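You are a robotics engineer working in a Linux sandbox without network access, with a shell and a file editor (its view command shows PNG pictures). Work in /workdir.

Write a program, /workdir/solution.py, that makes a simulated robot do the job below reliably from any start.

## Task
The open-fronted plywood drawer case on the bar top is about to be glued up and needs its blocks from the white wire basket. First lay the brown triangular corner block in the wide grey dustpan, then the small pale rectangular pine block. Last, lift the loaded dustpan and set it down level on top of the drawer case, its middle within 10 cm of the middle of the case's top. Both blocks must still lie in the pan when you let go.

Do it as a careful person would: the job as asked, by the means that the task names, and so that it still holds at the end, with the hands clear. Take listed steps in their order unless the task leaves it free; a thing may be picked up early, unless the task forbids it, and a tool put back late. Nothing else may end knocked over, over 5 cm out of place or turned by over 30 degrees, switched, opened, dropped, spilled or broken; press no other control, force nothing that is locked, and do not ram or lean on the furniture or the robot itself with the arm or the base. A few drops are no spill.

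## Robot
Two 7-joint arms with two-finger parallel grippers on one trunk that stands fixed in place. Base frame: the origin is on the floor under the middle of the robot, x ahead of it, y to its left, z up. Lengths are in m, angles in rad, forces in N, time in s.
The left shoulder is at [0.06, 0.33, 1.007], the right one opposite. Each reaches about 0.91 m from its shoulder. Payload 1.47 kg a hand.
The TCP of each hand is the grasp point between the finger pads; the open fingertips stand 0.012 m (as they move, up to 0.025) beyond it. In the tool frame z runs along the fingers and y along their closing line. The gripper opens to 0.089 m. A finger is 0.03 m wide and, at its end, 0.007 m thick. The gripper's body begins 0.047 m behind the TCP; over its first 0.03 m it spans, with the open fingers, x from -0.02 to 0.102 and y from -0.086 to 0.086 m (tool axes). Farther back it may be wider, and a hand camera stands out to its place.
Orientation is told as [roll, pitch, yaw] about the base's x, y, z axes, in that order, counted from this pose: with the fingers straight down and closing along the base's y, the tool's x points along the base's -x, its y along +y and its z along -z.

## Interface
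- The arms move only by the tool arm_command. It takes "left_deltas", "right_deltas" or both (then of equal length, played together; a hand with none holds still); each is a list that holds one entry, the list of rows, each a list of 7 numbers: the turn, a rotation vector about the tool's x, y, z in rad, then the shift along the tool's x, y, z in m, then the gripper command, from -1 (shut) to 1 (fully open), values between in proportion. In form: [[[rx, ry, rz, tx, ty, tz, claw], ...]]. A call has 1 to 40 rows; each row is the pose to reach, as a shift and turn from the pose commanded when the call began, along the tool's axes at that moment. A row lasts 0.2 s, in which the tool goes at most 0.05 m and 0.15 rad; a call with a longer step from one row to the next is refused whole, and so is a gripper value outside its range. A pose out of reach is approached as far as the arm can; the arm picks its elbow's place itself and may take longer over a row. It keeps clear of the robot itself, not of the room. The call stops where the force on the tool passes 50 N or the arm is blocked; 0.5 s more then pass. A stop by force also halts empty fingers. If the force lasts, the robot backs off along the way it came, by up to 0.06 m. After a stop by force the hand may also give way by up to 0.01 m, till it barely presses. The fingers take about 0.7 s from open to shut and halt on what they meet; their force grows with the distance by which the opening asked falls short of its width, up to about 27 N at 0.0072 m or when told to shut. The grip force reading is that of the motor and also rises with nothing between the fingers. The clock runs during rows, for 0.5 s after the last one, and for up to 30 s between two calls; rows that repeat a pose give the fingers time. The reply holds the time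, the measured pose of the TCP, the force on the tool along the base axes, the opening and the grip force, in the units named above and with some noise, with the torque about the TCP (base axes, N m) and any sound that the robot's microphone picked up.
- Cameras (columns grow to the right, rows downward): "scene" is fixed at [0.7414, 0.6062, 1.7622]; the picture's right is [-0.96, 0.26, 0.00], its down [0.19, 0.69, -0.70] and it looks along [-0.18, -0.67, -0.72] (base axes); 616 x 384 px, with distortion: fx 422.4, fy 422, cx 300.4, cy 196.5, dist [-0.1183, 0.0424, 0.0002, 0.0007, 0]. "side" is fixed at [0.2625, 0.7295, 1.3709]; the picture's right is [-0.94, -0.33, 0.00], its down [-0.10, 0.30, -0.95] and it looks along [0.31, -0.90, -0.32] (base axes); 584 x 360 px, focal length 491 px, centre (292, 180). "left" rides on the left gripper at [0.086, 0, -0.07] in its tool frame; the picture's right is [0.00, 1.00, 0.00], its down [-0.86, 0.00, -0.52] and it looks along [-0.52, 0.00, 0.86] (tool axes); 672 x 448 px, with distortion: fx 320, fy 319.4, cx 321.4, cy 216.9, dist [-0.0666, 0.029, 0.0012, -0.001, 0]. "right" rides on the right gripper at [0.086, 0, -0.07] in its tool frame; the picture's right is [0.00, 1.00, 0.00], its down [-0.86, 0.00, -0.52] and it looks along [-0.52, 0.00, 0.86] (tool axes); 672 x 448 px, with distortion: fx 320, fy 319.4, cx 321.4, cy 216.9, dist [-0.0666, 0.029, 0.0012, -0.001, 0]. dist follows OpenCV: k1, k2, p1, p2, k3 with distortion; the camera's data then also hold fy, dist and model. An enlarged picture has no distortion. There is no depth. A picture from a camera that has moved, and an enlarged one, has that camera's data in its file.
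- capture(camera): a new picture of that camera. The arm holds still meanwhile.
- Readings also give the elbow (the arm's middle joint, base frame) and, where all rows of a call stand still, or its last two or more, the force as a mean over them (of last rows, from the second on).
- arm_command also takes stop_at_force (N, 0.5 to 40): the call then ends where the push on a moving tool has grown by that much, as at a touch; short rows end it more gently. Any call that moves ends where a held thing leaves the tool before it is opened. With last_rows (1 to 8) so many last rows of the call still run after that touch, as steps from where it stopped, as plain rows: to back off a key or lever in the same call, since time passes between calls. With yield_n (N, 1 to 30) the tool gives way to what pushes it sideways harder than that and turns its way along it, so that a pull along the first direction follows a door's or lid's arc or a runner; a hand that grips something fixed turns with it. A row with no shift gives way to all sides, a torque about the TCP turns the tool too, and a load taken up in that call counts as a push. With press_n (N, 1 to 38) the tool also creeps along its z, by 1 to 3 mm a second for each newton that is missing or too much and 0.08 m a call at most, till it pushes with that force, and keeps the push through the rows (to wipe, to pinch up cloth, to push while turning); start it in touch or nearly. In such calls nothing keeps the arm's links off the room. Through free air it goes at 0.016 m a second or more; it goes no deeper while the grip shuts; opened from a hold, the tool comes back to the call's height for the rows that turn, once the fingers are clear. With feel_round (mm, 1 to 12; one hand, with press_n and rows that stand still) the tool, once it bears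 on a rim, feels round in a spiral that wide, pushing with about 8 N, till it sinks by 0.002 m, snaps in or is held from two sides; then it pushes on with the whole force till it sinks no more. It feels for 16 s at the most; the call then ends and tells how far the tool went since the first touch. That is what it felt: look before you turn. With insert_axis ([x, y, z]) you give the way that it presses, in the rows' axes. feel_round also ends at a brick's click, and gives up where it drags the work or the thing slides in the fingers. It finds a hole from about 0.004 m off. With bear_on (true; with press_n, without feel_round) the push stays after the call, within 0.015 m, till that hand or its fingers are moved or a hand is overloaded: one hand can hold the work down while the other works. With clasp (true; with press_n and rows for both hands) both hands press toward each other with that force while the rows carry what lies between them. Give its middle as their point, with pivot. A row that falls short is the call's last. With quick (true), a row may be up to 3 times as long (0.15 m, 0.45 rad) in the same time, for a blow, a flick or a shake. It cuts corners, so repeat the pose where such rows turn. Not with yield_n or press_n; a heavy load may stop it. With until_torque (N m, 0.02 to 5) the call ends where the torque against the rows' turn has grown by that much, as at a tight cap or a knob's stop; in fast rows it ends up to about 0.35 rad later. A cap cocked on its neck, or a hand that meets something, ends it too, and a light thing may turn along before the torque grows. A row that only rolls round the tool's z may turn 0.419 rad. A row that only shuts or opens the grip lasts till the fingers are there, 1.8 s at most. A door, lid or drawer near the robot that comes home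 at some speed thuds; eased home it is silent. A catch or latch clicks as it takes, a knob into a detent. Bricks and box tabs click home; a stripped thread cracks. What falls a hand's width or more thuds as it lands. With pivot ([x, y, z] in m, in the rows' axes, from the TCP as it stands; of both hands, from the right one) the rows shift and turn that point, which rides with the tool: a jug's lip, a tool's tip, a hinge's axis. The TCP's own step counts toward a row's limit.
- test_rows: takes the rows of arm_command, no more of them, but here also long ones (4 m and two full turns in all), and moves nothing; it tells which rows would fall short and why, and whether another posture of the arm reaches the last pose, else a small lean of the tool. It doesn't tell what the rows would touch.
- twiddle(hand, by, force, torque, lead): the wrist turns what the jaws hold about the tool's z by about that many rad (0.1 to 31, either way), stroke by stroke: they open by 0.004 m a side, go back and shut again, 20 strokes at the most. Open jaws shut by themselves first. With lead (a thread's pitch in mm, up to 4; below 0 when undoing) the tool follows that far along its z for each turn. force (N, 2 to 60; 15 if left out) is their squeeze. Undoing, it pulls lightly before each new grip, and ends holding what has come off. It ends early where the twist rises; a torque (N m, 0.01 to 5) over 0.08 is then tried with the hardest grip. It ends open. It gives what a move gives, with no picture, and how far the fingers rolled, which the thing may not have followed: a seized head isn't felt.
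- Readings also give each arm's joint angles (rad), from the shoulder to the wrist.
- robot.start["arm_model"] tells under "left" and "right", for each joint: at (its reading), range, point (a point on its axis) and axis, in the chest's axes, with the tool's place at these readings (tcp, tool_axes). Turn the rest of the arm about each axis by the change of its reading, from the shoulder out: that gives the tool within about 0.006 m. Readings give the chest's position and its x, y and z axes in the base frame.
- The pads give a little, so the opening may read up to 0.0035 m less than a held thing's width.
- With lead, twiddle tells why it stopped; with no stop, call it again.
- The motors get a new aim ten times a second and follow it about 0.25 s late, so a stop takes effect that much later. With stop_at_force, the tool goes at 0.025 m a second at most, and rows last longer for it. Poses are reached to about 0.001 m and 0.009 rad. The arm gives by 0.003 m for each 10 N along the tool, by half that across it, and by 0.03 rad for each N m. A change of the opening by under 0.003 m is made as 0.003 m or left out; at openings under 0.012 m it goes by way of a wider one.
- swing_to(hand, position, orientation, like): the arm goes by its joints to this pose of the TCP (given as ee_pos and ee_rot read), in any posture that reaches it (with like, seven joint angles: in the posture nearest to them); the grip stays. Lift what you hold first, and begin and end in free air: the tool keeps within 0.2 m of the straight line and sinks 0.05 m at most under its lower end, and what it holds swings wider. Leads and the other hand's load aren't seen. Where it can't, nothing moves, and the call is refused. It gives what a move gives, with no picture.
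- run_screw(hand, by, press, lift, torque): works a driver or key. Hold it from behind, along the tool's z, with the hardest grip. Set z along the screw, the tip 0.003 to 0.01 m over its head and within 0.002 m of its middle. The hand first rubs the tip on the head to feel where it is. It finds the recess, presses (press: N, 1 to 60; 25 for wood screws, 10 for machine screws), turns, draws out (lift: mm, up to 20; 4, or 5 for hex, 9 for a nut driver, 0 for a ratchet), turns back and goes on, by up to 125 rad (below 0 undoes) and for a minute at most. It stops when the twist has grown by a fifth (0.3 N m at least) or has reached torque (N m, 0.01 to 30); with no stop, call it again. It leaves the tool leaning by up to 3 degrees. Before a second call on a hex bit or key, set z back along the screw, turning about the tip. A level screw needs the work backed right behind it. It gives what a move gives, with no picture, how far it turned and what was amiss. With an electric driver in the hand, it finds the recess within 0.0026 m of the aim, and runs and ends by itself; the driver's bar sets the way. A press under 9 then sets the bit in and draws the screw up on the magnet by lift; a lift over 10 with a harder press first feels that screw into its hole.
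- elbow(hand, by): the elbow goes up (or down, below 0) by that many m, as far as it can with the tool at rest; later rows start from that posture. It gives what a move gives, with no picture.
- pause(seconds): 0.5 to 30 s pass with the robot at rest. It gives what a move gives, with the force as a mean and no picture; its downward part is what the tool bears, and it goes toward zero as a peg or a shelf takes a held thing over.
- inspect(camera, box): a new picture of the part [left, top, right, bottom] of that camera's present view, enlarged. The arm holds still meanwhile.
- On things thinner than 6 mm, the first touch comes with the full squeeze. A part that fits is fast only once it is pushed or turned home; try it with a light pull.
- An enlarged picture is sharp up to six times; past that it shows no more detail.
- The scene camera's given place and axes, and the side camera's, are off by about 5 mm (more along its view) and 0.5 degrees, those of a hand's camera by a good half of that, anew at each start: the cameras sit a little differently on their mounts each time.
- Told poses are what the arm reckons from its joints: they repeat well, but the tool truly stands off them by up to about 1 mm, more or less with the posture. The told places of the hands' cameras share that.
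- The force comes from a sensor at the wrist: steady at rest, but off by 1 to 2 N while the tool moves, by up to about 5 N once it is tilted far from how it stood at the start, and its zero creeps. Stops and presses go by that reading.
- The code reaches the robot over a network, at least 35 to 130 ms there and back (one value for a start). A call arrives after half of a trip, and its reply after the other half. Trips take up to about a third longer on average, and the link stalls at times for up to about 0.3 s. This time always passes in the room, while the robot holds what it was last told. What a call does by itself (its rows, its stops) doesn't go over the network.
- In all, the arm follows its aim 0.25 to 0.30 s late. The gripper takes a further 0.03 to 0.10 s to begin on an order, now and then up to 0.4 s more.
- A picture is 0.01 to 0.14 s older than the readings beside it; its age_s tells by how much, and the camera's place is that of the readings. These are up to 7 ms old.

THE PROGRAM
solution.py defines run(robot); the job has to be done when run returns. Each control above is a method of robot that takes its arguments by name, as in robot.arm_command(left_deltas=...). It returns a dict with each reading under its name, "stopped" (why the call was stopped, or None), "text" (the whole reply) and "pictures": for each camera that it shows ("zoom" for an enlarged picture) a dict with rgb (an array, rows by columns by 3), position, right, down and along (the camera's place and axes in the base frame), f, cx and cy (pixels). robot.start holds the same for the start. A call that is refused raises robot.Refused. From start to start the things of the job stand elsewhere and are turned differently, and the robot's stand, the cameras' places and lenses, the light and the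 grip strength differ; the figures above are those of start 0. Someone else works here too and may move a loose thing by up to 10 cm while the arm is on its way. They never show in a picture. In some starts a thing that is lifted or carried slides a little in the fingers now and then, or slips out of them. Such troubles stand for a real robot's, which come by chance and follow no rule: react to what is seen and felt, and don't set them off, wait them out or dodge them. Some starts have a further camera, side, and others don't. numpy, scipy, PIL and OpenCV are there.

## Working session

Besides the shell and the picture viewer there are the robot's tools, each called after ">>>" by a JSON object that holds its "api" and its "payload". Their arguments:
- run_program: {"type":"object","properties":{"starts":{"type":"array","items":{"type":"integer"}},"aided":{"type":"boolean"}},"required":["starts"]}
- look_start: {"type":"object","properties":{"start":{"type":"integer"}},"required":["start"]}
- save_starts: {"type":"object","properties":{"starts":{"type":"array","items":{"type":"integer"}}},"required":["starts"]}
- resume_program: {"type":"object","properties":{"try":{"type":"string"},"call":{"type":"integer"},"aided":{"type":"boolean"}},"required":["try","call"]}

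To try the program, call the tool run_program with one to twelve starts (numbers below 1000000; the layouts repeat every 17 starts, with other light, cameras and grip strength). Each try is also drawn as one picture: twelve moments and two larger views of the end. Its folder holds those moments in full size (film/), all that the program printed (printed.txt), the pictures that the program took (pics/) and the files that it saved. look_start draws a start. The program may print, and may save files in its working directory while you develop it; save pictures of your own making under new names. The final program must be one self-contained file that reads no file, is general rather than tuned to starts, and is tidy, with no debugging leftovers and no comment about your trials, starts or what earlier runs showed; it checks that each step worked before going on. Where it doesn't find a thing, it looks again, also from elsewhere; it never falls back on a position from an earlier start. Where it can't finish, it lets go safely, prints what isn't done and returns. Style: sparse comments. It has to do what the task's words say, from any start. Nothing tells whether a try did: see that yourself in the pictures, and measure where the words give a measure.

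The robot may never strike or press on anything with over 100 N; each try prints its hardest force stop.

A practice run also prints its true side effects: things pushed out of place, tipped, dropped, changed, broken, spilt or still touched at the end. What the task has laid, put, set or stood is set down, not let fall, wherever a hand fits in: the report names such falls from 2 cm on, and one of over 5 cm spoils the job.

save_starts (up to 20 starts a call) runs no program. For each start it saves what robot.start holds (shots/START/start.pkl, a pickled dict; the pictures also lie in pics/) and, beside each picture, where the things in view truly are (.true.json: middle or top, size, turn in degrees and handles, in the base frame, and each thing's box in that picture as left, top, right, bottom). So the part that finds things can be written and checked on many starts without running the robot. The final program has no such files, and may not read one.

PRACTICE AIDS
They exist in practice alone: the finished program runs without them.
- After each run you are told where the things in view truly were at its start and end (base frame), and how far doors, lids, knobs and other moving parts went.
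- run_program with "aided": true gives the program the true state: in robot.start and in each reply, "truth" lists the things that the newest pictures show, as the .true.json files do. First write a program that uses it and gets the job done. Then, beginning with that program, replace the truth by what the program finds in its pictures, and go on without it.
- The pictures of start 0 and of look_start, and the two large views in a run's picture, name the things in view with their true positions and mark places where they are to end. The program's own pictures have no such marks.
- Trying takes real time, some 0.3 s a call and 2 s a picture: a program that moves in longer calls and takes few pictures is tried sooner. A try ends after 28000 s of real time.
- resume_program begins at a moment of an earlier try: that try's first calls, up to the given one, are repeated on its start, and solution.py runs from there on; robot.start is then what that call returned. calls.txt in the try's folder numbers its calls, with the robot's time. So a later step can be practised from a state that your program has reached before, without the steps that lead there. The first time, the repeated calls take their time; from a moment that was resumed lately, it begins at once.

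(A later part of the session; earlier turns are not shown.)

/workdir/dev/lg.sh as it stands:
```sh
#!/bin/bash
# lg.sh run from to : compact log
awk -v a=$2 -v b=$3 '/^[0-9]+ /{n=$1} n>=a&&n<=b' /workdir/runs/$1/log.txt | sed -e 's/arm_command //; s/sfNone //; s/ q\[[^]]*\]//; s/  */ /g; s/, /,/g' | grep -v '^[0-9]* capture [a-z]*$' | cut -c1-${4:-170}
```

```bash
cd /workdir; dev/lg.sh 025_start53 0 85 200; tail -5 runs/025_start53/calls.txt
```

```text
1 swing_to left n0 t122.2 p[0.4509,0.2595,1.41] r[ 1. 57. -180.] e1.27 gap0.0887 F[-0.9,-0.1,-0.9] T[0.04,-0.2,0.03] 
2 swing_to right n0 t125.8 p[0.4498,-0.2603,1.4098] r[ -0. 57. 180.] e1.27 gap0.0887 F[-0.9,-0.1,0.3] T[0.0,-0.04,0.01] 
5 right n4 t127.5 p[0.4294,-0.2608,1.3609] r[ -0. 32. -180.] e1.29 gap0.0887 F[-1.0,-0.2,0.4] T[0.02,-0.1,0.01] 
6 left n4 t129.0 p[0.4297,0.2597,1.3605] r[ -1. 32. 180.] e1.29 gap0.0887 F[-1.0,-0.3,-0.2] T[0.05,-0.15,0.03] 
 ? 1 find drawer case v4 q0.54 s3.83 at [0.862,-0.109,0.965] yaw76 st0 lean0 err +2,-1,-0 -0.4deg 0.8s
 ? 2 find basket v4 q0.79 s2.65 at [0.492,0.257,0.972] yaw1 st0 lean0 err +3,-1,+0 +0.0deg 1.4s
 ? 3 find dustpan v4 q0.54 s2.98 at [0.502,-0.067,0.918] yaw93 st0 lean0 err +3,+0,+0 -0.9deg 1.9s
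 ? 4 find corner block v4 q0.58 s4.02 at [0.564,0.152,0.92] yaw-45 st0 lean0 err +3,-1,+0 +0.2deg 1.3s
 ? 5 find pine block v4 q0.66 s2.39 at [0.49,0.326,0.91] yaw1 st0 lean0 err +3,-2,+0 -0.4deg 1.1s
### drag corner block left cost 13.69 grip [-0.015 -0.021 0.067] [15. 30. -6.] open 0.000 goal [0.528 0.152 0.901] -45 () {}
9 swing_to right n0 t139.8 p[0.4195,-0.561,1.3795] r[ 0. 58. -145.] e1.30 gap0.0887 F[0.6,-0.6,0.5] T[0.0,0.1,0.11] 
10 swing_to left n0 t141.5 p[0.5629,0.1473,1.1817] r[ 6. 30. 150.] e1.30 gap0.0887 F[-1.0,0.4,-0.3] T[-0.07,-0.14,0.03] 
11 left n2 t142.6 p[0.5632,0.1476,1.1129] r[ 6. 31. 150.] e1.30 gap0.0 F[-1.1,0.3,0.1] T[-0.01,-0.15,0.04] 
 ? 6 find_near corner block v1 q0.45 s0.64 at [0.555,0.144,0.92] yaw-45 st0 lean0 err -6,-9,+0 +0.3deg 0.1s
13 left n17 sf5 t146.8 p[0.5622,0.1478,1.0273] r[ 6. 30. 150.] e1.30 gap0.0 F[-1.3,0.3,-0.4] T[-0.03,-0.19,0.06] 
 ? 7 find_near corner block v1 q0.42 s0.39 at [0.534,0.163,0.92] yaw-179 st0 lean0 err -27,+10,+0 -134.2deg 0.1s
 ? 8 find_near corner block v2 q0.23 s1.66 at [0.564,0.158,0.92] yaw-43 st0 lean0 err +2,+5,-0 +1.8deg 0.1s
 ? 9 find_near corner block v3 q0.31 s2.44 at [0.564,0.152,0.92] yaw-45 st0 lean0 err +2,-1,-0 -0.4deg 0.2s
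17 left n1 t148.5 p[0.5623,0.1478,1.0286] r[ 6. 30. 150.] e1.30 gap0.0 F[-1.1,0.0,-0.2] T[0.01,-0.15,0.06] 
18 left n15 sf3 t152.0 p[0.5625,0.1469,0.9687] r[ 6. 30. 150.] e1.30 gap0.0 F[-0.9,0.0,0.6] T[-0.01,-0.13,0.04] stopped in row 15 (left hand): the force on the tool changed by as much as was asked; th
19 left n26 t157.9 p[0.5038,0.1472,0.9687] r[ 6. 30. 150.] e1.30 gap0.0 F[0.2,0.1,4.9] T[-0.01,-0.15,0.03] 
 ~ corner block [0.537,0.151,0.92] yaw -47.0 tilt 0 z [0.901,0.939]
20 left n7 t160.0 p[0.5033,0.1476,1.025] r[ 6. 30. 150.] e1.30 gap0.0 F[-1.0,0.2,-0.2] T[-0.01,-0.14,0.04] 
21 left n4 t161.4 p[0.5038,0.1488,1.1685] r[ 6. 30. 150.] e1.30 gap0.0 F[-0.7,0.4,-0.8] T[-0.07,-0.15,0.01] 
22 swing_to left n0 t163.4 p[0.4502,0.2599,1.4104] r[ -0. 57. -180.] e1.27 gap0.0 F[-1.1,-0.2,-0.6] T[0.04,-0.17,0.03] 
23 left n1 t165.1 p[0.4502,0.2598,1.4104] r[ -0. 58. 180.] e1.27 gap0.0887 F[-1.1,-0.1,-0.8] T[0.03,-0.19,0.01] 
24 swing_to right n0 t167.8 p[0.4499,-0.2607,1.4102] r[ 0. 57. -180.] e1.27 gap0.0887 F[-0.8,-0.3,0.1] T[0.02,-0.06,0.04] 
27 right n4 t169.6 p[0.4301,-0.2597,1.3592] r[ 0. 31. -180.] e1.29 gap0.0887 F[-0.4,-0.3,0.4] T[0.03,-0.02,0.02] 
28 left n4 t171.3 p[0.4298,0.2593,1.3603] r[ -0. 32. 180.] e1.29 gap0.0887 F[-0.5,-0.4,-0.5] T[0.07,-0.12,0.02] 
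 ? 10 find drawer case v4 q0.54 s3.79 at [0.862,-0.109,0.965] yaw76 st0 lean0 err +2,-1,-0 -0.3deg 0.3s
 ? 11 find basket v4 q0.88 s2.64 at [0.492,0.257,0.972] yaw1 st0 lean0 err +3,-1,+0 +0.0deg 0.3s
 ? 12 find dustpan v4 q0.54 s2.94 at [0.502,-0.067,0.918] yaw93 st0 lean0 err +3,+1,+0 -0.8deg 0.4s
 ? 13 find corner block v4 q0.49 s3.72 at [0.519,0.15,0.92] yaw-46 st0 lean0 err +5,-1,+0 +0.6deg 9.6s
 ? 14 find pine block v4 q0.66 s2.37 at [0.488,0.326,0.91] yaw0 st0 lean0 err +1,-2,+0 -0.8deg 0.3s
### drag corner block left cost 4.52 grip [-0.017 -0.017 0.062] [121. -0. 0.] open 0.000 goal [0.53 0.171 0.901] -46 () {}
31 swing_to right n0 t186.0 p[0.42,-0.5596,1.3794] r[ -0. 57. -146.] e1.30 gap0.0887 F[0.5,-0.6,0.7] T[-0.01,0.1,0.09] 
32 swing_to left n0 t188.6 p[0.5191,0.1497,1.182] r[ -0. 0. -105.] e1.29 gap0.0887 F[-0.6,0.2,-0.2] T[-0.02,-0.08,0.0] 
33 left n2 t189.6 p[0.5189,0.1507,1.1126] r[ 0. -0. -105.] e1.30 gap0.0 F[-0.6,0.2,0.2] T[-0.02,-0.09,0.0] 
 ? 15 find_near corner block v1 q0.68 s0.98 at [0.516,0.154,0.92] yaw-47 st0 lean0 err +3,+2,+0 -0.3deg 0.1s
35 left n18 sf5 t194.1 p[0.5169,0.1541,1.0229] r[ 0. 0. -106.] e1.30 gap0.0 F[-0.4,0.2,-0.2] T[-0.02,-0.07,0.02] 
 ? 16 find_near corner block v1 q0.67 s0.84 at [0.516,0.153,0.92] yaw-48 st0 lean0 err +2,+1,+0 -0.5deg 0.1s
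37 left n1 t195.2 p[0.5161,0.1534,1.0232] r[ 0. 0. -106.] e1.30 gap0.0 F[-0.2,0.1,-0.2] T[-0.02,-0.05,0.0] 
38 left n14 sf3 t198.6 p[0.5153,0.153,0.9639] r[ -0. -0. -106.] e1.30 gap0.0 F[-0.8,0.4,0.8] T[-0.04,-0.08,0.01] stopped in row 14 (left hand): the force on the tool changed by as much as was asked; t
39 left n17 t202.7 p[0.5035,0.1745,0.9639] r[ 0. -0. -106.] e1.30 gap0.0 F[0.5,-0.9,4.5] T[0.06,-0.1,-0.01] 
 ~ corner block [0.528,0.171,0.92] yaw -44.0 tilt 0 z [0.901,0.939]
40 left n7 t204.8 p[0.5025,0.1746,1.0211] r[ -0. -0. -106.] e1.30 gap0.0 F[-0.4,0.2,-0.5] T[-0.03,-0.06,0.0] 
41 left n4 t206.2 p[0.5022,0.1746,1.1689] r[ -0. -0. -106.] e1.30 gap0.0 F[-0.4,0.3,-0.4] T[-0.04,-0.06,-0.02] 
42 swing_to left n0 t208.5 p[0.4506,0.2599,1.4103] r[ 0. 57. -180.] e1.27 gap0.0 F[-0.9,-0.4,-1.2] T[0.06,-0.23,0.03] 
43 left n1 t210.0 p[0.4508,0.2596,1.4105] r[ 0. 57. -180.] e1.27 gap0.0887 F[-0.9,-0.4,-0.9] T[0.05,-0.2,0.05] 
44 swing_to right n0 t212.7 p[0.4503,-0.259,1.4099] r[ 0. 58. -180.] e1.27 gap0.0887 F[-1.1,-0.3,0.0] T[0.02,-0.09,0.03] 
47 right n4 t214.6 p[0.4297,-0.2607,1.3603] r[ -0. 31. 180.] e1.30 gap0.0887 F[-0.5,-0.3,0.1] T[0.02,-0.06,0.01] 
48 left n4 t216.2 p[0.4287,0.2601,1.3598] r[ -0. 31. 180.] e1.30 gap0.0887 F[-0.4,0.0,-0.2] T[0.02,-0.07,-0.01] 
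 ? 17 find drawer case v4 q0.54 s3.77 at [0.862,-0.109,0.965] yaw76 st0 lean0 err +2,-1,-0 -0.5deg 0.3s
 ? 18 find basket v4 q0.89 s2.65 at [0.492,0.257,0.972] yaw1 st0 lean0 err +3,-1,+0 +0.0deg 0.3s
 ? 19 find dustpan v4 q0.53 s2.95 at [0.502,-0.067,0.918] yaw93 st0 lean0 err +3,+0,+0 -1.0deg 0.4s
 ? 20 find corner block v4 q0.53 s3.78 at [0.509,0.169,0.92] yaw-43 st0 lean0 err +5,-1,+0 +0.7deg 0.2s
 ? 21 find pine block v4 q0.66 s2.31 at [0.489,0.326,0.91] yaw0 st0 lean0 err +2,-2,+0 -0.7deg 0.3s
### load corner block left cost 6.08 grip [-0.025 -0.025 0.021] [135. -0. 0.] open 0.089 goal [ 0.432 -0.082 0.898] 108 () {}
51 swing_to right n0 t221.2 p[0.4205,-0.5603,1.3799] r[ 0. 57. -146.] e1.30 gap0.0887 F[0.5,-0.8,0.3] T[0.04,0.07,0.12] 
52 swing_to left n0 t223.9 p[0.4976,0.169,1.1824] r[ 0. 0. -88.] e1.30 gap0.0887 F[-0.4,0.3,-0.1] T[-0.05,-0.06,0.0] 
53 left n2 t225.0 p[0.4962,0.1692,1.1121] r[ -0. -0. -88.] e1.30 gap0.0887 F[-0.4,0.4,0.0] T[-0.04,-0.06,0.0] 
 ? 22 find_near corner block v1 q0.69 s0.98 at [0.506,0.172,0.92] yaw-45 st0 lean0 err +2,+1,+0 -0.5deg 0.1s
55 left n26 sf5 t231.1 p[0.4956,0.1719,0.9814] r[ 0. 0. -90.] e1.30 gap0.0887 F[-0.6,0.1,-0.1] T[-0.02,-0.08,0.0] 
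 ~ corner block [0.52,0.221,0.92] yaw -44.0 tilt 0 z [0.901,0.939]
 ? 23 find_near corner block v1 q0.69 s0.70 at [0.498,0.221,0.92] yaw-44 st0 lean0 err +2,+1,+0 +0.0deg 0.1s
 ? 24 find_near corner block v2 q0.43 s1.52 at [0.499,0.223,0.92] yaw-44 st0 lean0 err +3,+2,+0 -0.2deg 0.1s
### Setback: the corner block has moved.
58 left n5 t233.2 p[0.4951,0.1716,1.1702] r[ 0. 0. -90.] e1.30 gap0.0887 F[-0.2,0.5,-0.7] T[-0.07,-0.01,0.01] 
59 swing_to left n0 t236.8 p[0.4502,0.4501,1.411] r[ 0. 57. -180.] e1.28 gap0.0887 F[-0.8,-0.4,-0.6] T[0.04,-0.16,0.02] 
60 swing_to right n0 t238.5 p[0.4494,-0.4497,1.4099] r[ 0. 57. -180.] e1.28 gap0.0887 F[-1.0,0.2,0.6] T[-0.01,-0.01,-0.03] 
63 right n4 t240.3 p[0.4294,-0.4503,1.3603] r[ 0. 32. 180.] e1.30 gap0.0887 F[-0.9,-0.3,0.4] T[0.03,-0.08,0.02] 
64 left n4 t241.9 p[0.4293,0.4506,1.3594] r[ 0. 32. -180.] e1.30 gap0.0887 F[-0.8,0.2,-0.7] T[0.0,-0.17,-0.02] 
 ? 25 find drawer case v4 q0.57 s3.28 at [0.863,-0.109,0.965] yaw76 st0 lean0 err +3,-1,-0 -0.2deg 0.3s
 ? 26 find basket v4 q0.77 s1.88 at [0.492,0.257,0.972] yaw1 st0 lean0 err +3,-1,+0 +0.1deg 0.3s
 ? 27 find dustpan v4 q0.55 s2.60 at [0.502,-0.067,0.918] yaw94 st0 lean0 err +3,+0,+0 -0.0deg 0.4s
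 ? 28 find corner block v4 q0.67 s1.49 at [0.5,0.222,0.92] yaw-46 st0 lean0 err +4,+1,-0 -1.5deg 0.2s
 ? 29 find pine block v4 q0.66 s2.08 at [0.488,0.33,0.91] yaw0 st0 lean0 err +1,+2,+0 -0.5deg 0.3s
### load corner block left cost 5.62 grip [-0.025 -0.025 0.023] [-45. 5. 0.] open 0.089 goal [ 0.573 -0.073 0.898] -11 () {}
67 swing_to right n0 t246.2 p[0.4204,-0.5601,1.3796] r[ 0. 57. -146.] e1.30 gap0.0887 F[0.4,-0.6,0.4] T[0.01,0.07,0.09] 
68 swing_to left n0 t249.0 p[0.4885,0.2224,1.1824] r[ 0. 5. 89.] e1.30 gap0.0887 F[-0.4,0.3,-0.3] T[-0.04,-0.06,0.01] 
69 left n2 t250.2 p[0.4883,0.2219,1.1121] r[ 0. 5. 89.] e1.30 gap0.0887 F[-0.3,0.3,-0.2] T[-0.03,-0.04,0.01] 
 ? 30 find_near corner block v1 q0.69 s0.98 at [0.497,0.22,0.92] yaw-44 st0 lean0 err +1,-1,-0 -0.1deg 0.1s
71 left n26 sf5 t256.2 p[0.4862,0.2188,0.9829] r[-0. 5. 91.] e1.30 gap0.0887 F[-0.4,0.4,-0.2] T[-0.06,-0.05,0.01] 
 ? 31 find_near corner block v1 q0.68 s0.96 at [0.497,0.22,0.92] yaw-44 st0 lean0 err +0,-0,-0 +0.0deg 0.1s
73 left n1 t257.3 p[0.4846,0.2209,0.9835] r[-0. 5. 91.] e1.30 gap0.0887 F[-0.3,0.2,-0.1] T[-0.03,-0.05,0.0] 
74 left n12 sf5 t260.4 p[0.4859,0.2203,0.9236] r[ 0. 5. 91.] e1.30 gap0.0887 F[-0.5,0.4,0.1] T[-0.05,-0.07,0.01] 
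75 left n1 t262.0 p[0.4859,0.2204,0.9239] r[-0. 5. 91.] e1.30 gap0.0708 F[-0.7,0.2,0.1] T[-0.02,-0.12,0.01] 
76 left n3 t263.3 p[0.4854,0.2206,0.9442] r[-0. 5. 91.] e1.30 gap0.0708 F[-0.7,0.3,-1.3] T[-0.03,-0.08,0.01] 
 ~ corner block [0.52,0.221,0.94] yaw -44.0 tilt 0 z [0.921,0.959]
77 left n7 t266.2 p[0.4865,0.2198,1.1112] r[-0. 5. 91.] e1.30 gap0.0708 F[-0.7,0.1,-1.1] T[-0.02,-0.08,0.02] 
 ~ corner block [0.521,0.221,1.107] yaw -44.0 tilt 0 z [1.088,1.126]
78 right n1 t267.2 p[0.4201,-0.5597,1.38] r[ 0. 57. -145.] e1.30 gap0.0887 F[0.7,-0.9,0.7] T[0.02,0.13,0.15] 
79 left n2 t268.3 p[0.4859,0.22,1.1813] r[ 0. 5. 91.] e1.30 gap0.0708 F[-0.4,-0.1,-1.4] T[0.01,-0.05,-0.01] 
 ~ corner block [0.521,0.221,1.177] yaw -44.0 tilt 0 z [1.158,1.196]
80 left n10 t271.0 p[0.5434,-0.0932,1.1714] r[ -4. 19. 123.] e1.26 gap0.0708 F[-0.9,0.6,-0.8] T[-0.1,-0.13,0.02] 
 ~ corner block [0.573,-0.073,1.17] yaw -10.0 tilt 14 z [1.134,1.205]
81 left n3 t272.2 p[0.543,-0.0939,1.0804] r[ -1. 8. 124.] e1.23 gap0.0708 F[-0.6,0.2,-1.4] T[-0.02,-0.09,0.02] 
 ~ corner block [0.572,-0.074,1.077] yaw -11.0 tilt 3 z [1.054,1.099]
 ? 32 find_near dustpan v1 q0.27 s0.32 at [0.501,-0.069,0.918] yaw92 st0 lean0 err +3,-2,+0 -1.6deg 0.1s
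 ? 33 find_near dustpan v2 q0.36 s1.13 at [0.501,-0.064,0.918] yaw93 st0 lean0 err +2,+4,+0 -0.8deg 0.2s
84 left n20 sf5 t277.6 p[0.5437,-0.093,0.9801] r[ -0. 5. 124.] e1.23 gap0.0708 F[-0.3,0.0,-1.0] T[0.01,-0.04,-0.01] 
 ~ corner block [0.573,-0.073,0.976] yaw -11.0 tilt 0 z [0.957,0.996]
 ? 34 find_near dustpan v1 q0.23 s0.29 at [0.499,-0.066,0.918] yaw95 st0 lean0 err -0,+1,-0 +0.9deg 0.2s
222 396.7 s capture
223 398.3 s arm_command
224 399.8 s arm_command
225 399.9 s capture
226 400.0 s capture
```

```bash
cd /workdir; ls runs/025_start53 | grep -v pkl; grep -l "slipped" runs/*/log.txt | while read f; do echo "== $f"; grep -n '^###' $f | cut -c1-90; done 2>/dev/null | tail -150; cat dev/dropwrap.py
```

```text
calls.txt
film
film.png
log.txt
pics
printed.txt
solution.py
75:### sag 0.000
92:### Setback: the corner block slipped out of the fingers
95:### sag 0.000
97:### sag 0.000
102:### sag 0.001
104:### sag 0.000
118:### Setback: the corner block slipped out of the fingers
123:### Setback: the left arm did not arrive (stopped in row 5 (left hand): the held thing
126:### sag 0.000
128:### sag 0.000
132:### Setback: the pan is out of reach
136:### Setback: the pan is out of reach
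140:### Setback: the pan is out of reach
144:### Setback: the pan is out of reach
145:### Not done.
== runs/014_start33/log.txt
2:### sag 0.000
4:### sag 0.000
9:### sag 0.001
11:### sag 0.000
23:### Setback: the corner block slipped out of the fingers
26:### sag 0.000
28:### sag 0.000
33:### sag 0.001
35:### sag 0.000
49:### sag 0.003
66:### sag 0.000
68:### sag 0.000
73:### sag 0.001
75:### sag 0.000
89:### sag 0.005
107:### sag 0.000
109:### sag 0.000
114:### sag 0.001
116:### sag 0.000
161:### sag 0.000
164:### sag 0.000
168:### Done.
== runs/020_start39/log.txt
14:### Setback: the pan is out of reach.
28:### Setback: the pan is out of reach.
42:### Setback: the pan is out of reach.
56:### Setback: the pan is out of reach.
70:### carry dustpan right cost 1.33 grip [-0.041 -0.032  0.033] [90. 10.  0.] open 0.028 
111:### load corner block left cost 2.41 grip [-0.025 -0.025  0.025] [-45.  20.   0.] open
127:### Setback: the corner block slipped out of the fingers.
143:### load corner block left cost 2.42 grip [-0.025 -0.025  0.025] [-45.  20.   0.] open
191:### load pine block left cost 2.06 grip [0.   0.   0.03] [ 0. 15.  0.] open 0.057 goal
242:### carry dustpan right cost 0.38 grip [-0.068  0.     0.04 ] [ 0. 45.  0.] open 0.040
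299:### Done: both blocks lie in the pan, which stands on the middle of the case.
== runs/021_start37/log.txt
14:### load corner block left cost 1.07 grip [-0.025 -0.025  0.024] [135. -10.   0.] open 
42:### Setback: the corner block slipped out of the fingers.
58:### load pine block left cost 2.34 grip [-0.025  0.     0.027] [ 0. -0.  0.] open 0.057
110:### carry dustpan left cost 1.59 grip [-0.041 -0.038  0.035] [90. 40. -0.] open 0.028 
132:### Setback: the dustpan slipped out of the fingers.
148:### carry dustpan left cost 1.52 grip [-0.041 -0.038  0.035] [90. 40. -0.] open 0.028 
201:### Done: both blocks lie in the pan, which stands on the middle of the case.
== runs/021_start43/log.txt
14:### load corner block left cost 3.22 grip [-0.025 -0.025  0.026] [-45.  25.  -0.] open 
33:### Setback: the corner block slipped out of the fingers.
57:### load corner block left cost 2.46 grip [-0.025 -0.025  0.025] [135.  15.   0.] open 
79:### Setback: the corner block slipped out of the fingers.
94:### load pine block left cost 2.01 grip [-0.015  0.     0.029] [0. 5. 0.] open 0.057 go
143:### carry dustpan right cost 3.23 grip [-0.041  0.038  0.035] [-90.  40.   0.] open 0.
201:### Done: both blocks lie in the pan, which stands on the middle of the case.
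== runs/021_start51/log.txt
14:### carry dustpan right cost 0.58 grip [-0.068  0.     0.04 ] [ 0. 45.  0.] open 0.040 
56:### load corner block left cost 3.52 grip [-0.025 -0.025  0.025] [-45.  20.   0.] open 
75:### Setback: the corner block slipped out of the fingers.
90:### load corner block left cost 2.74 grip [-0.025 -0.025  0.025] [-45.  20.   0.] open 
138:### load pine block left cost 2.77 grip [-0.005  0.     0.03 ] [ 0. 10.  0.] open 0.05
187:### carry dustpan right cost 0.69 grip [-0.068  0.     0.04 ] [ 0. 45.  0.] open 0.040
246:### Done: both blocks lie in the pan, which stands on the middle of the case.
== runs/022_start58/log.txt
14:### load corner block left cost 2.07 grip [-0.025 -0.025  0.023] [135.  -5.  -0.] open 
30:### Setback: the corner block slipped out of the fingers.
55:### load corner block left cost 2.44 grip [-0.025 -0.025  0.025] [-45.  20.   0.] open 
77:### Setback: TESTDROP corner block.
91:### drag corner block left cost 1.28 grip [-0.017 -0.017  0.062] [30. -0.  0.] open 0.0
120:### load corner block left cost 2.06 grip [-0.025 -0.025  0.023] [-45.   5.   0.] open
141:### Setback: TESTDROP corner block.
164:### drag corner block left cost 3.83 grip [-0.017 -0.016  0.063] [ 12.  -0. -18.] open
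193:### load corner block left cost 2.43 grip [-0.025 -0.025  0.025] [135. -15.   0.] open
243:### load pine block left cost 3.05 grip [0.01  0.    0.031] [ 0. 20.  0.] open 0.057 g
264:### Setback: TESTDROP pine block.
288:### load pine block left cost 2.87 grip [0.005 0.    0.031] [ 0. 20.  0.] open 0.057 g
309:### Setback: TESTDROP pine block.
324:### load pine block left cost 3.07 grip [0.    0.    0.031] [ 0. 20.  0.] open 0.057 g
373:### carry dustpan right cost 0.75 grip [-0.068  0.     0.04 ] [ 0. 45.  0.] open 0.040
443:### Done: both blocks lie in the pan, which stands on the middle of the case.
== runs/022_start60/log.txt
24:### load corner block left cost 3.81 grip [-0.025 -0.025  0.025] [-45.  20.   0.] open 
40:### Setback: the corner block slipped out of the fingers.
65:### load corner block left cost 3.03 grip [-0.025 -0.025  0.026] [-45.  25.  -0.] open 
86:### Setback: TESTDROP corner block.
110:### drag corner block left cost 1.73 grip [-0.017  0.074  0.019] [  0.  46. -90.] open
121:### Setback: the top of the corner block was not felt where it should be.
147:### drag corner block left cost 1.77 grip [-0.017  0.074  0.019] [ -0.  76. -90.] open
158:### Setback: the top of the corner block was not felt where it should be.
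183:### drag corner block left cost 1.77 grip [-0.017  0.074  0.019] [  0. -61. -90.] open
194:### Setback: the top of the corner block was not felt where it should be.
220:### drag corner block left cost 1.99 grip [-0.017  0.074  0.019] [180.  73.  90.] open
231:### Setback: the top of the corner block was not felt where it should be.
258:### drag corner block left cost 1.97 grip [-0.017  0.074  0.019] [  0. -90. -90.] open
269:### Setback: the top of the corner block was not felt where it should be.
294:### drag corner block left cost 2.31 grip [-0.018  0.075  0.023] [  0.  14. -96.] open
305:### Setback: the top of the corner block was not felt where it should be.
330:### drag corner block left cost 2.53 grip [-0.016  0.075  0.021] [   0.  -13. -102.] o
341:### Setback: the top of the corner block was not felt where it should be.
368:### drag corner block left cost 2.60 grip [-0.017  0.074  0.019] [-180.  -60.   90.] o
379:### Setback: the top of the corner block was not felt where it should be.
404:### drag corner block left cost 2.45 grip [-0.015  0.075  0.02 ] [   0.  -47. -102.] o
415:### Setback: the top of the corner block was not felt where it should be.
442:### drag corner block left cost 2.79 grip [-0.01   0.077  0.023] [ 17.  30. -99.] open
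453:### Setback: the top of the corner block was not felt where it should be.
479:### drag corner block left cost 2.87 grip [-0.013  0.077  0.026] [  28.   57. -114.] o
490:### Setback: the top of the corner block was not felt where it should be.
515:### drag corner block left cost 2.76 grip [-0.016  0.077  0.027] [  84.   75. -174.] o
526:### Setback: the top of the corner block was not felt where it should be.
551:### drag corner block left cost 2.97 grip [-0.019  0.077  0.027] [ -43.  -68. -131.] o
562:### Setback: the top of the corner block was not felt where it should be.
589:### drag corner block left cost 3.04 grip [-0.017  0.075  0.019] [ -0.  60. -72.] open
600:### Setback: the top of the corner block was not felt where it should be.
625:### drag corner block left cost 2.79 grip [-0.015  0.077  0.011] [ 50. -70. -41.] open
636:### Setback: the top of the corner block was not felt where it should be.
661:### drag corner block left cost 3.09 grip [-0.018  0.075  0.019] [-180.   89.  108.] o
672:### Setback: the top of the corner block was not felt where it should be.
698:### drag corner block left cost 3.07 grip [-0.017  0.075  0.019] [   0.  -75. -108.] o
709:### Setback: the top of the corner block was not felt where it should be.
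734:### drag corner block left cost 3.09 grip [-0.013  0.075  0.022] [180.  46.  96.] open
745:### Setback: the top of the corner block was not felt where it should be.
771:### drag corner block right cost 3.12 grip [-0.017  0.075  0.019] [180. -61.  72.] ope
782:### Setback: the top of the corner block was not felt where it should be.
808:### drag corner block left cost 3.31 grip [-0.015  0.077  0.027] [-132.  -70.  136.] o
819:### Setback: the top of the corner block was not felt where it should be.
844:### drag corner block left cost 3.26 grip [-0.009  0.078  0.023] [ 15.  -1. -96.] open
855:### Setback: the top of the corner block was not felt where it should be.
880:### drag corner block left cost 3.42 grip [-0.021  0.077  0.026] [153.  56. 113.] open
891:### Setback: the top of the corner block was not felt where it should be.
895:### Not done: the corner block is not in the pan; the pine block is not in the pan; th
== runs/024_start60/log.txt
23:### drag corner block left cost 2.03 grip [-0.05   0.074  0.019] [ -0.  16. -90.] open 
62:### load corner block left cost 10.26 grip [-0.025 -0.025  0.025] [-45.  15.   0.] open
78:### Setback: the corner block slipped out of the fingers.
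103:### load corner block left cost 12.52 grip [-0.025 -0.025  0.024] [-45.  10.   0.] ope
124:### Setback: the corner block slipped out of the fingers.
149:### load pine block left cost 5.23 grip [0.   0.   0.03] [ 0. 15.  0.] open 0.057 goal
201:### carry dustpan right cost 3.28 grip [-0.041  0.038  0.035] [-90.  40.   0.] open 0.
259:### Done: both blocks lie in the pan, which stands on the middle of the case.
import os as _os
_rng=np.random.default_rng(int.from_bytes(_os.urandom(4),'little')); _left={CORNER:2,PINE:1,PAN:0}
_send0=Arm.send
def _send(self,poses,**o):
    h=self.holding
    if h and _left[h.name] and len(poses)>6 and np.linalg.norm((poses[-1]-poses[0])[:2,3])>0.12:
        _left[h.name]-=1; i=int(_rng.uniform(0.1,0.8)*(len(poses)-3)); origin=np.linalg.inv(self.pose); rows=[]
        for k,pose in enumerate(poses[:i+2]+[poses[i+1]]*2):
            d=origin@pose; rows.append([float(v) for v in (*Rotation.from_matrix(d[:3,:3]).as_rotvec(),*d[:3,3],-1 if k<i else 2*h.opening/FULL_OPEN-1)])
        self.holding=None; self.opening=h.opening
        self.call('arm_command',**{self.name+'_deltas':[rows]}); raise Setback(f'TESTDROP {h.name}')
    return _send0(self,poses,**o)
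Arm.send=_send
```

```bash
cd /workdir; dev/lg.sh 025_start53 86 162 150 | grep -v '?' | head -70; grep '^###' runs/022_start53/log.txt | cut -c1-80 | head; head -c 600 runs/025_start53/calls.txt | tail -c 200
```

```text
87 left n1 t279.1 p[0.5438,-0.0929,0.98] r[ 0. 5. 124.] e1.23 gap0.0708 F[-0.4,0.1,-1.2] T[-0.03,-0.05,0.01] 
88 left n15 sf3 t282.4 p[0.5436,-0.093,0.9221] r[ 0. 5. 124.] e1.23 gap0.0708 F[-0.3,0.2,-1.3] T[-0.03,-0.04,0.0] stopped in row 14 (left hand): the f
 ~ corner block [0.573,-0.073,0.918] yaw -11.0 tilt 1 z [0.898,0.938]
89 left n1 t283.5 p[0.5436,-0.0932,0.9222] r[ 0. 5. 124.] e1.23 gap0.0887 F[-0.4,0.2,-0.2] T[-0.02,-0.07,0.01] 
90 left n7 t285.6 p[0.5424,-0.0934,0.9827] r[ 0. 5. 124.] e1.23 gap0.0887 F[-0.5,0.3,-0.5] T[-0.04,-0.07,0.01] 
91 left n5 t287.3 p[0.5428,-0.094,1.1694] r[ -4. 19. 123.] e1.26 gap0.0887 F[-0.8,0.2,-0.3] T[-0.01,-0.14,0.04] 
92 swing_to left n0 t289.4 p[0.45,0.2603,1.4095] r[ 0. 57. 180.] e1.27 gap0.0887 F[-0.9,-0.1,-0.6] T[0.03,-0.17,-0.01] 
93 swing_to right n0 t292.3 p[0.4498,-0.2593,1.41] r[ 0. 58. -180.] e1.27 gap0.0887 F[-0.8,-0.5,0.3] T[0.04,-0.02,0.05] 
96 left n4 t294.2 p[0.4296,0.2597,1.3602] r[ 0. 31. 180.] e1.30 gap0.0887 F[-0.6,-0.2,-0.6] T[0.04,-0.14,0.01] 
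97 right n4 t295.8 p[0.4297,-0.2592,1.3604] r[ -0. 31. 180.] e1.29 gap0.0887 F[0.0,-0.7,0.1] T[0.08,0.01,0.05] 
### load pine block left cost 2.89 grip [-0.035 0. 0.029] [ 0. -5. 0.] open 0.057 goal [ 0.462 -0.082 0.898] -72 () {}
100 swing_to right n0 t300.4 p[0.42,-0.56,1.38] r[ -0. 57. -146.] e1.30 gap0.0887 F[0.5,-1.2,0.7] T[0.03,0.11,0.14] 
101 swing_to left n0 t301.6 p[0.4555,0.3257,1.1818] r[ 0. -5. -180.] e1.30 gap0.0887 F[-0.2,0.1,-0.3] T[0.02,-0.05,0.01] 
102 left n2 t302.7 p[0.4549,0.3259,1.1124] r[ -0. -5. 180.] e1.31 gap0.0568 F[-0.4,0.1,0.1] T[-0.01,-0.07,0.0] 
104 left n25 sf5 t308.6 p[0.4527,0.3261,0.9892] r[ 0. -5. -179.] e1.30 gap0.0568 F[-0.4,0.0,-0.1] T[0.01,-0.06,0.01] 
106 left n1 t309.7 p[0.4526,0.3261,0.9894] r[ 0. -5. -179.] e1.30 gap0.0568 F[-0.5,0.1,-0.2] T[0.0,-0.08,0.01] 
107 left n12 sf5 t312.8 p[0.4536,0.3264,0.9295] r[ 0. -5. -180.] e1.30 gap0.0568 F[-0.3,0.1,-0.1] T[0.01,-0.05,0.0] 
108 left n1 t314.6 p[0.4535,0.3265,0.9293] r[ 0. -5. -180.] e1.30 gap0.0351 F[-0.2,0.2,-0.1] T[0.01,-0.05,0.01] 
109 left n3 t315.9 p[0.4538,0.3264,0.9493] r[ 0. -5. -180.] e1.30 gap0.0351 F[-0.4,0.0,-0.8] T[0.0,-0.04,0.0] 
 ~ pine block [0.487,0.327,0.93] yaw 1.0 tilt 0 z [0.921,0.94]
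110 left n7 t318.0 p[0.4527,0.3262,1.1127] r[ 0. -5. -180.] e1.31 gap0.0351 F[-0.2,0.1,-0.6] T[0.01,-0.01,0.0] 
 ~ pine block [0.487,0.327,1.094] yaw 1.0 tilt 0 z [1.084,1.103]
111 right n1 t318.9 p[0.4202,-0.5597,1.3801] r[ -0. 57. -146.] e1.30 gap0.0887 F[0.6,-1.1,0.5] T[0.05,0.11,0.16] 
112 left n2 t320.0 p[0.4535,0.3258,1.1823] r[ 0. -5. -180.] e1.30 gap0.0351 F[0.0,0.0,-1.0] T[0.0,0.02,0.01] 
 ~ pine block [0.488,0.327,1.163] yaw 1.0 tilt 0 z [1.153,1.173]
113 left n15 t323.6 p[0.4531,-0.049,1.1689] r[ -3. -0. 108.] e1.26 gap0.0351 F[-0.4,0.1,-0.7] T[0.0,-0.08,0.0] 
 ~ pine block [0.465,-0.083,1.153] yaw -72.0 tilt 6 z [1.138,1.168]
114 left n3 t324.9 p[0.452,-0.0485,1.087] r[ 0. -5. 109.] e1.26 gap0.0351 F[-0.4,0.0,-0.2] T[0.02,-0.07,-0.02] 
 ~ pine block [0.463,-0.081,1.068] yaw -71.0 tilt 0 z [1.059,1.078]
116 left n21 sf5 t330.1 p[0.4513,-0.0492,0.9858] r[ 0. -5. 108.] e1.27 gap0.0351 F[-0.3,0.1,-0.5] T[0.02,-0.02,0.0] 
 ~ pine block [0.462,-0.081,0.967] yaw -72.0 tilt 0 z [0.958,0.977]
118 left n1 t331.2 p[0.4514,-0.0494,0.9872] r[ -0. -5. 108.] e1.27 gap0.0351 F[-0.3,0.0,-0.6] T[0.03,-0.04,0.0] 
119 left n16 sf3 t334.8 p[0.4518,-0.0486,0.9276] r[ -0. -5. 108.] e1.26 gap0.0351 F[0.0,0.0,0.2] T[0.02,0.04,0.02] stopped in row 15 (left hand): the 
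 ~ pine block [0.462,-0.081,0.909] yaw -72.0 tilt 0 z [0.899,0.918]
120 left n1 t335.8 p[0.4517,-0.0486,0.9276] r[ -0. -5. 108.] e1.26 gap0.0568 F[0.1,-0.1,-0.1] T[0.01,0.01,0.0] 
121 left n7 t337.9 p[0.4514,-0.0487,0.9876] r[ -0. -5. 108.] e1.27 gap0.0568 F[0.0,-0.1,-0.3] T[0.01,-0.01,0.01] 
122 left n5 t339.7 p[0.4528,-0.0481,1.1704] r[ -3. 0. 108.] e1.26 gap0.0568 F[-0.1,0.2,-0.3] T[-0.01,-0.02,0.0] 
123 swing_to left n0 t341.9 p[0.4502,0.2602,1.4099] r[ 0. 58. -180.] e1.27 gap0.0568 F[-0.8,-0.4,-0.8] T[0.06,-0.19,0.04] 
124 left n1 t343.1 p[0.4503,0.2597,1.41] r[ 0. 57. -180.] e1.27 gap0.0887 F[-1.0,-0.3,-0.9] T[0.05,-0.22,0.02] 
125 swing_to right n0 t346.0 p[0.4499,-0.2597,1.4097] r[ -0. 57. 180.] e1.27 gap0.0887 F[-0.8,-0.6,0.3] T[0.04,-0.03,0.08] 
128 right n4 t347.8 p[0.43,-0.26,1.3603] r[ 0. 32. -180.] e1.29 gap0.0887 F[-0.5,-0.8,0.3] T[0.1,-0.03,0.07] 
129 left n4 t349.3 p[0.4287,0.2596,1.3615] r[ 0. 32. 180.] e1.29 gap0.0887 F[-0.9,-0.3,-0.2] T[0.06,-0.13,0.02] 
### carry dustpan right cost 1.05 grip [-0.068 0. 0.04 ] [ 0. 45. 0.] open 0.040 goal [ 0.821 -0.106 1.035] -4 () {'onto_case': True}
132 swing_to left n0 t353.5 p[0.4197,0.56,1.3799] r[ -0. 58. 146.] e1.30 gap0.0887 F[-1.7,0.1,-0.8] T[-0.05,-0.22,0.11] 
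133 swing_to right n0 t356.7 p[0.511,-0.2393,1.17] r[ -0. 45. -87.] e1.30 gap0.0887 F[1.7,-0.8,1.0] T[-0.03,0.19,0.2] 
134 right n2 t357.8 p[0.5111,-0.2393,1.095] r[ 0. 45. -87.] e1.30 gap0.04 F[1.9,-1.2,1.3] T[-0.03,0.2,0.21] 
136 right n24 sf5 t363.5 p[0.5075,-0.2382,0.9769] r[ 0. 45. -86.] e1.30 gap0.04 F[2.0,-0.8,1.0] T[-0.03,0.21,0.23] 
139 right n1 t364.9 p[0.5067,-0.237,0.9772] r[ 0. 45. -87.] e1.30 gap0.04 F[1.9,-1.0,0.9] T[0.01,0.21,0.2] 
140 right n12 sf5 t368.0 p[0.5043,-0.1949,0.9361] r[ 0. 45. -87.] e1.29 gap0.0403 F[2.2,-2.1,1.5] T[-0.01,0.19,0.2] 
 ~ corner block [0.572,-0.066,0.918] yaw -11.0 tilt 0 z [0.898,0.937]
 ~ dustpan [0.502,-0.122,0.927] yaw 93.0 tilt 0 z [0.895,0.959]
 ~ pine block [0.462,-0.074,0.908] yaw -72.0 tilt 0 z [0.898,0.918]
141 right n1 t369.2 p[0.5047,-0.1948,0.9361] r[ 0. 45. -87.] e1.29 gap0.022 F[2.7,-0.7,0.9] T[0.1,0.02,0.14] 
 ~ pine block [0.461,-0.072,0.908] yaw -72.0 tilt 0 z [0.898,0.918]
142 right n6 t371.1 p[0.5048,-0.1955,0.9608] r[ -0. 45. -87.] e1.30 gap0.022 F[1.9,-0.9,-2.5] T[-0.42,0.24,0.24] 
 ~ corner block [0.571,-0.066,0.939] yaw -11.0 tilt 1 z [0.919,0.96]
 ~ dustpan [0.501,-0.122,0.95] yaw 93.0 tilt 2 z [0.913,0.986]
 ~ pine block [0.461,-0.074,0.93] yaw -72.0 tilt 1 z [0.919,0.941]
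143 right n10 t373.8 p[0.5043,-0.1955,1.1566] r[ -0. 45. -87.] e1.30 gap0.022 F[2.1,-1.1,-3.0] T[-0.39,0.23,0.23] 
 ~ corner block [0.571,-0.066,1.136] yaw -11.0 tilt 1 z [1.116,1.156]
 ~ dustpan [0.501,-0.122,1.146] yaw 93.0 tilt 1 z [1.111,1.182]
 ~ pine block [0.461,-0.074,1.127] yaw -72.0 tilt 1 z [1.116,1.137]
147 right n30 t381.2 p[0.7536,-0.0999,1.1575] r[ -1. 45. 175.] e1.25 gap0.022 F[-1.0,-0.7,-3.4] T[0.14,0.35,0.08] 
 ~ corner block [0.877,-0.176,1.136] yaw -107.0 tilt 1 z [1.116,1.156]
 ~ dustpan [0.828,-0.105,1.147] yaw -4.0 tilt 2 z [1.11,1.184]
 ~ pine block [0.88,-0.066,1.127] yaw -167.0 tilt 1 z [1.117,1.138]
150 right n20 sf6 t386.2 p[0.7544,-0.1014,1.0756] r[ 0. 46. 175.] e1.25 gap0.022 F[-0.7,-0.6,-0.7] T[0.2,0.0,0.05] stopped in row 20 (right hand): the
 ~ corner block [0.877,-0.179,1.059] yaw -108.0 tilt 1 z [1.039,1.079]
 ~ dustpan [0.828,-0.107,1.067] yaw -4.0 tilt 0 z [1.034,1.101]
 ~ pine block [0.882,-0.069,1.049] yaw -167.0 tilt 1 z [1.039,1.06]
### load corner block left cost 0.94 grip [-0.025 -0.025  0.021] [135.  -0.   0.
### Setback: TESTDROP corner block.
### drag corner block left cost 2.89 grip [-0.016 -0.012  0.063] [166.  -0.  -6.
### load corner block left cost 2.70 grip [-0.025 -0.025  0.024] [135.  10.   0.
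### Setback: TESTDROP corner block.
### Setback: the corner block cannot be gripped.
### Setback: the corner block cannot be gripped.
### Setback: the corner block cannot be gripped.
### Setback: the corner block cannot be gripped.
### Setback: the corner block cannot be gripped.
rm_command
22 46.1 s arm_command
23 48.2 s swing_to
24 48.3 s capture
25 49.8 s arm_command
26 49.9 s capture
27 51.7 s swing_to
28 51.8 s capture
29 53.3 s arm_command
30 53.4 s capture
31 59.4 s swi
```

```bash
cd /workdir; dev/lg.sh 022_start53 14 45 150 | grep -v '?' | head -50; echo; dev/lg.sh 021_start37 18 36 150 | grep -v '?'
```

```text
15 left n1 t33.2 p[0.4709,0.212,0.983] r[ 0. 0. -135.] e1.30 gap0.0887 F[-0.1,0.3,0.0] T[-0.04,-0.02,0.01] 
16 left n13 sf5 t36.5 p[0.4712,0.212,0.9215] r[ 0. 0. -135.] e1.30 gap0.0887 F[-0.3,-0.1,-0.3] T[0.02,-0.04,0.0] 
17 left n1 t38.4 p[0.4711,0.2121,0.9217] r[ 0. 0. -135.] e1.30 gap0.0708 F[-0.3,0.1,0.0] T[0.01,-0.04,-0.01] 
18 left n3 t39.6 p[0.4712,0.2125,0.9426] r[ 0. 0. -135.] e1.30 gap0.0708 F[-0.3,-0.1,-0.9] T[0.02,-0.04,0.01] 
 ~ corner block [0.495,0.188,0.941] yaw -90.0 tilt 0 z [0.922,0.96]
19 left n7 t41.7 p[0.4713,0.2115,1.1115] r[ 0. 0. -135.] e1.30 gap0.0708 F[0.2,0.1,-1.0] T[0.0,0.03,-0.01] 
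 ~ corner block [0.495,0.186,1.11] yaw -90.0 tilt 0 z [1.091,1.129]
20 right n1 t42.6 p[0.42,-0.5599,1.3801] r[ 0. 57. -146.] e1.30 gap0.0887 F[0.8,-0.9,0.4] T[0.04,0.11,0.15] 
21 left n2 t43.8 p[0.4714,0.2111,1.1808] r[ -0. 0. -135.] e1.30 gap0.0708 F[-0.1,-0.1,-0.7] T[0.03,-0.01,0.0] 
 ~ corner block [0.495,0.186,1.179] yaw -90.0 tilt 0 z [1.16,1.198]
22 left n8 t46.1 p[0.4717,0.1373,1.1796] r[ -3. 1. -174.] e1.30 gap0.0887 F[-0.2,0.0,-0.3] T[0.01,-0.03,0.01] |heard: thud
 ~ corner block [0.483,0.116,0.92] yaw -121.0 tilt 0 z [0.901,0.939]
### Setback: TESTDROP corner block.
23 swing_to left n0 t48.2 p[0.45,0.4508,1.4094] r[ 0. 57. -180.] e1.28 gap0.0887 F[-0.7,-0.3,-0.7] T[0.04,-0.14,0.03] 
25 left n4 t49.8 p[0.4292,0.4497,1.3608] r[ -0. 32. -180.] e1.30 gap0.0887 F[-0.5,-0.3,-0.6] T[0.06,-0.11,0.01] 
27 swing_to right n0 t51.7 p[0.4504,-0.4506,1.4099] r[ -0. 57. 180.] e1.28 gap0.0887 F[-0.4,-0.1,0.0] T[0.01,-0.04,0.01] 
29 right n4 t53.3 p[0.4297,-0.4497,1.3604] r[ 0. 32. -180.] e1.30 gap0.0887 F[-0.5,-0.1,-0.2] T[0.02,-0.08,0.01] 
### drag corner block left cost 2.89 grip [-0.016 -0.012 0.063] [166. -0. -6.] open 0.000 goal [0.484 0.157 0.901] -121 () {}
31 swing_to right n0 t59.4 p[0.4205,-0.5603,1.3797] r[ 0. 57. -145.] e1.30 gap0.0887 F[0.7,-0.9,0.2] T[0.04,0.08,0.13] 
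32 swing_to left n0 t62.1 p[0.4823,0.1367,1.1821] r[ 6. -0. -135.] e1.30 gap0.0887 F[-0.5,0.0,0.3] T[0.02,-0.09,0.01] 
33 left n2 t63.8 p[0.4812,0.1373,1.1117] r[ 6. 0. -135.] e1.30 gap0.0 F[-0.6,0.1,-0.1] T[-0.01,-0.1,0.02] 
35 left n18 sf5 t68.3 p[0.4826,0.1344,1.0235] r[ 6. -0. -134.] e1.30 gap0.0 F[-0.5,0.2,0.0] T[-0.04,-0.07,0.01] 
37 left n1 t69.4 p[0.4824,0.1356,1.0239] r[ 6. -0. -134.] e1.30 gap0.0 F[-0.7,0.1,0.0] T[-0.02,-0.11,0.02] 
38 left n15 sf3 t73.0 p[0.4817,0.1351,0.9645] r[ 6. 1. -134.] e1.30 gap0.0 F[-0.7,0.4,0.7] T[0.0,-0.07,0.0] stopped in row 15 (left hand): the force o
39 left n21 t77.9 p[0.4818,0.1738,0.9644] r[ 6. 0. -134.] e1.30 gap0.0 F[0.0,-2.4,4.3] T[-0.14,-0.04,0.04] 
 ~ corner block [0.483,0.148,0.92] yaw -127.0 tilt 0 z [0.901,0.939]
40 left n7 t80.0 p[0.4815,0.1756,1.021] r[ 6. 1. -134.] e1.30 gap0.0 F[-0.6,0.2,-0.1] T[-0.03,-0.1,0.0] 
41 left n4 t81.4 p[0.482,0.1755,1.1694] r[ 6. 1. -134.] e1.30 gap0.0 F[-0.5,0.1,-0.5] T[-0.02,-0.09,0.01] 
42 swing_to left n0 t83.2 p[0.4495,0.26,1.4095] r[ 0. 57. -180.] e1.27 gap0.0 F[-1.0,0.0,-0.9] T[0.02,-0.19,-0.01] 
43 left n1 t84.6 p[0.4494,0.26,1.4096] r[ 0. 57. -180.] e1.27 gap0.0887 F[-0.9,0.0,-1.0] T[0.02,-0.21,-0.01] 
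45 left n4 t86.4 p[0.4304,0.2596,1.3603] r[ -0. 32. 180.] e1.29 gap0.0887 F[-0.7,-0.2,-0.5] T[0.04,-0.14,0.03] 

18 left n3 t39.9 p[0.4244,0.516,0.9461] r[ -0. -10. -135.] e1.30 gap0.0707 F[-0.3,-0.6,-1.4] T[0.09,-0.02,-0.01] 
 ~ corner block [0.45,0.491,0.94] yaw -90.0 tilt 0 z [0.921,0.959]
19 left n7 t42.0 p[0.4245,0.5147,1.1112] r[ -0. -10. -135.] e1.30 gap0.0707 F[-0.1,-0.3,-1.8] T[0.06,0.01,-0.01] 
 ~ corner block [0.45,0.489,1.105] yaw -90.0 tilt 0 z [1.086,1.125]
20 right n1 t42.9 p[0.4201,-0.56,1.3803] r[ -0. 57. -146.] e1.30 gap0.0888 F[0.1,-0.1,-0.1] T[0.01,-0.01,0.02] 
21 left n2 t44.0 p[0.4248,0.5154,1.1802] r[ -0. -10. -135.] e1.30 gap0.0707 F[0.1,-0.4,-1.8] T[0.07,0.03,0.0] 
 ~ corner block [0.451,0.49,1.175] yaw -90.0 tilt 0 z [1.156,1.194]
22 left n15 t47.8 p[0.4375,0.0454,1.171] r[ -0. -10. 140.] e1.28 gap0.0707 F[-0.1,-0.4,-1.5] T[0.08,-0.02,-0.01] 
 ~ corner block [0.415,0.017,1.16] yaw -175.0 tilt 0 z [1.141,1.18]
23 left n3 t49.1 p[0.4386,0.0463,1.0818] r[ 0. -10. 140.] e1.29 gap0.0707 F[-0.5,-0.4,-1.3] T[0.08,-0.06,-0.02] 
 ~ corner block [0.416,0.018,1.071] yaw -175.0 tilt 0 z [1.052,1.091]
25 right n1 t50.4 p[0.4197,-0.5599,1.379] r[ 0. 58. -145.] e1.30 gap0.0888 F[0.1,-0.2,0.0] T[0.02,0.01,0.03] 
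26 left n3 t51.8 p[0.4367,0.0458,1.1693] r[ 0. -10. 140.] e1.28 gap0.0 F[-0.1,-0.5,-0.2] T[0.08,-0.01,-0.01] stopped in row 3 (left hand): the held th
 ~ corner block [0.416,0.018,0.918] yaw -175.0 tilt 0 z [0.898,0.937]
### Setback: the corner block slipped out of the fingers.
27 left n2 t53.0 p[0.4368,0.0456,1.2397] r[ -0. 1. 140.] e1.29 gap0.0 F[-0.2,-0.3,-0.1] T[0.03,-0.03,-0.02] 
28 swing_to left n0 t55.0 p[0.4496,0.4499,1.4098] r[ -0. 57. 180.] e1.28 gap0.0 F[1.2,-0.3,0.6] T[0.03,0.17,0.03] 
29 left n1 t56.4 p[0.4503,0.4499,1.4103] r[ 0. 57. -180.] e1.28 gap0.0888 F[1.1,-0.2,0.0] T[0.02,0.09,0.03] 
31 left n4 t58.2 p[0.4294,0.4507,1.359] r[ -0. 32. -180.] e1.30 gap0.0888 F[0.8,0.0,0.4] T[0.0,0.14,0.0] 
33 swing_to right n0 t60.2 p[0.4501,-0.4504,1.41] r[ -0. 57. 180.] e1.28 gap0.0888 F[0.3,-0.2,0.1] T[0.02,0.02,0.04] 
35 right n4 t62.0 p[0.4302,-0.4503,1.3596] r[ -0. 32. 180.] e1.30 gap0.0888 F[0.2,-0.1,-0.1] T[0.0,0.02,0.01] 
### load pine block left cost 2.34 grip [-0.025 0. 0.027] [ 0. -0. 0.] open 0.057 goal [0.517 0.058 0.898] -100 (0,) {}
```

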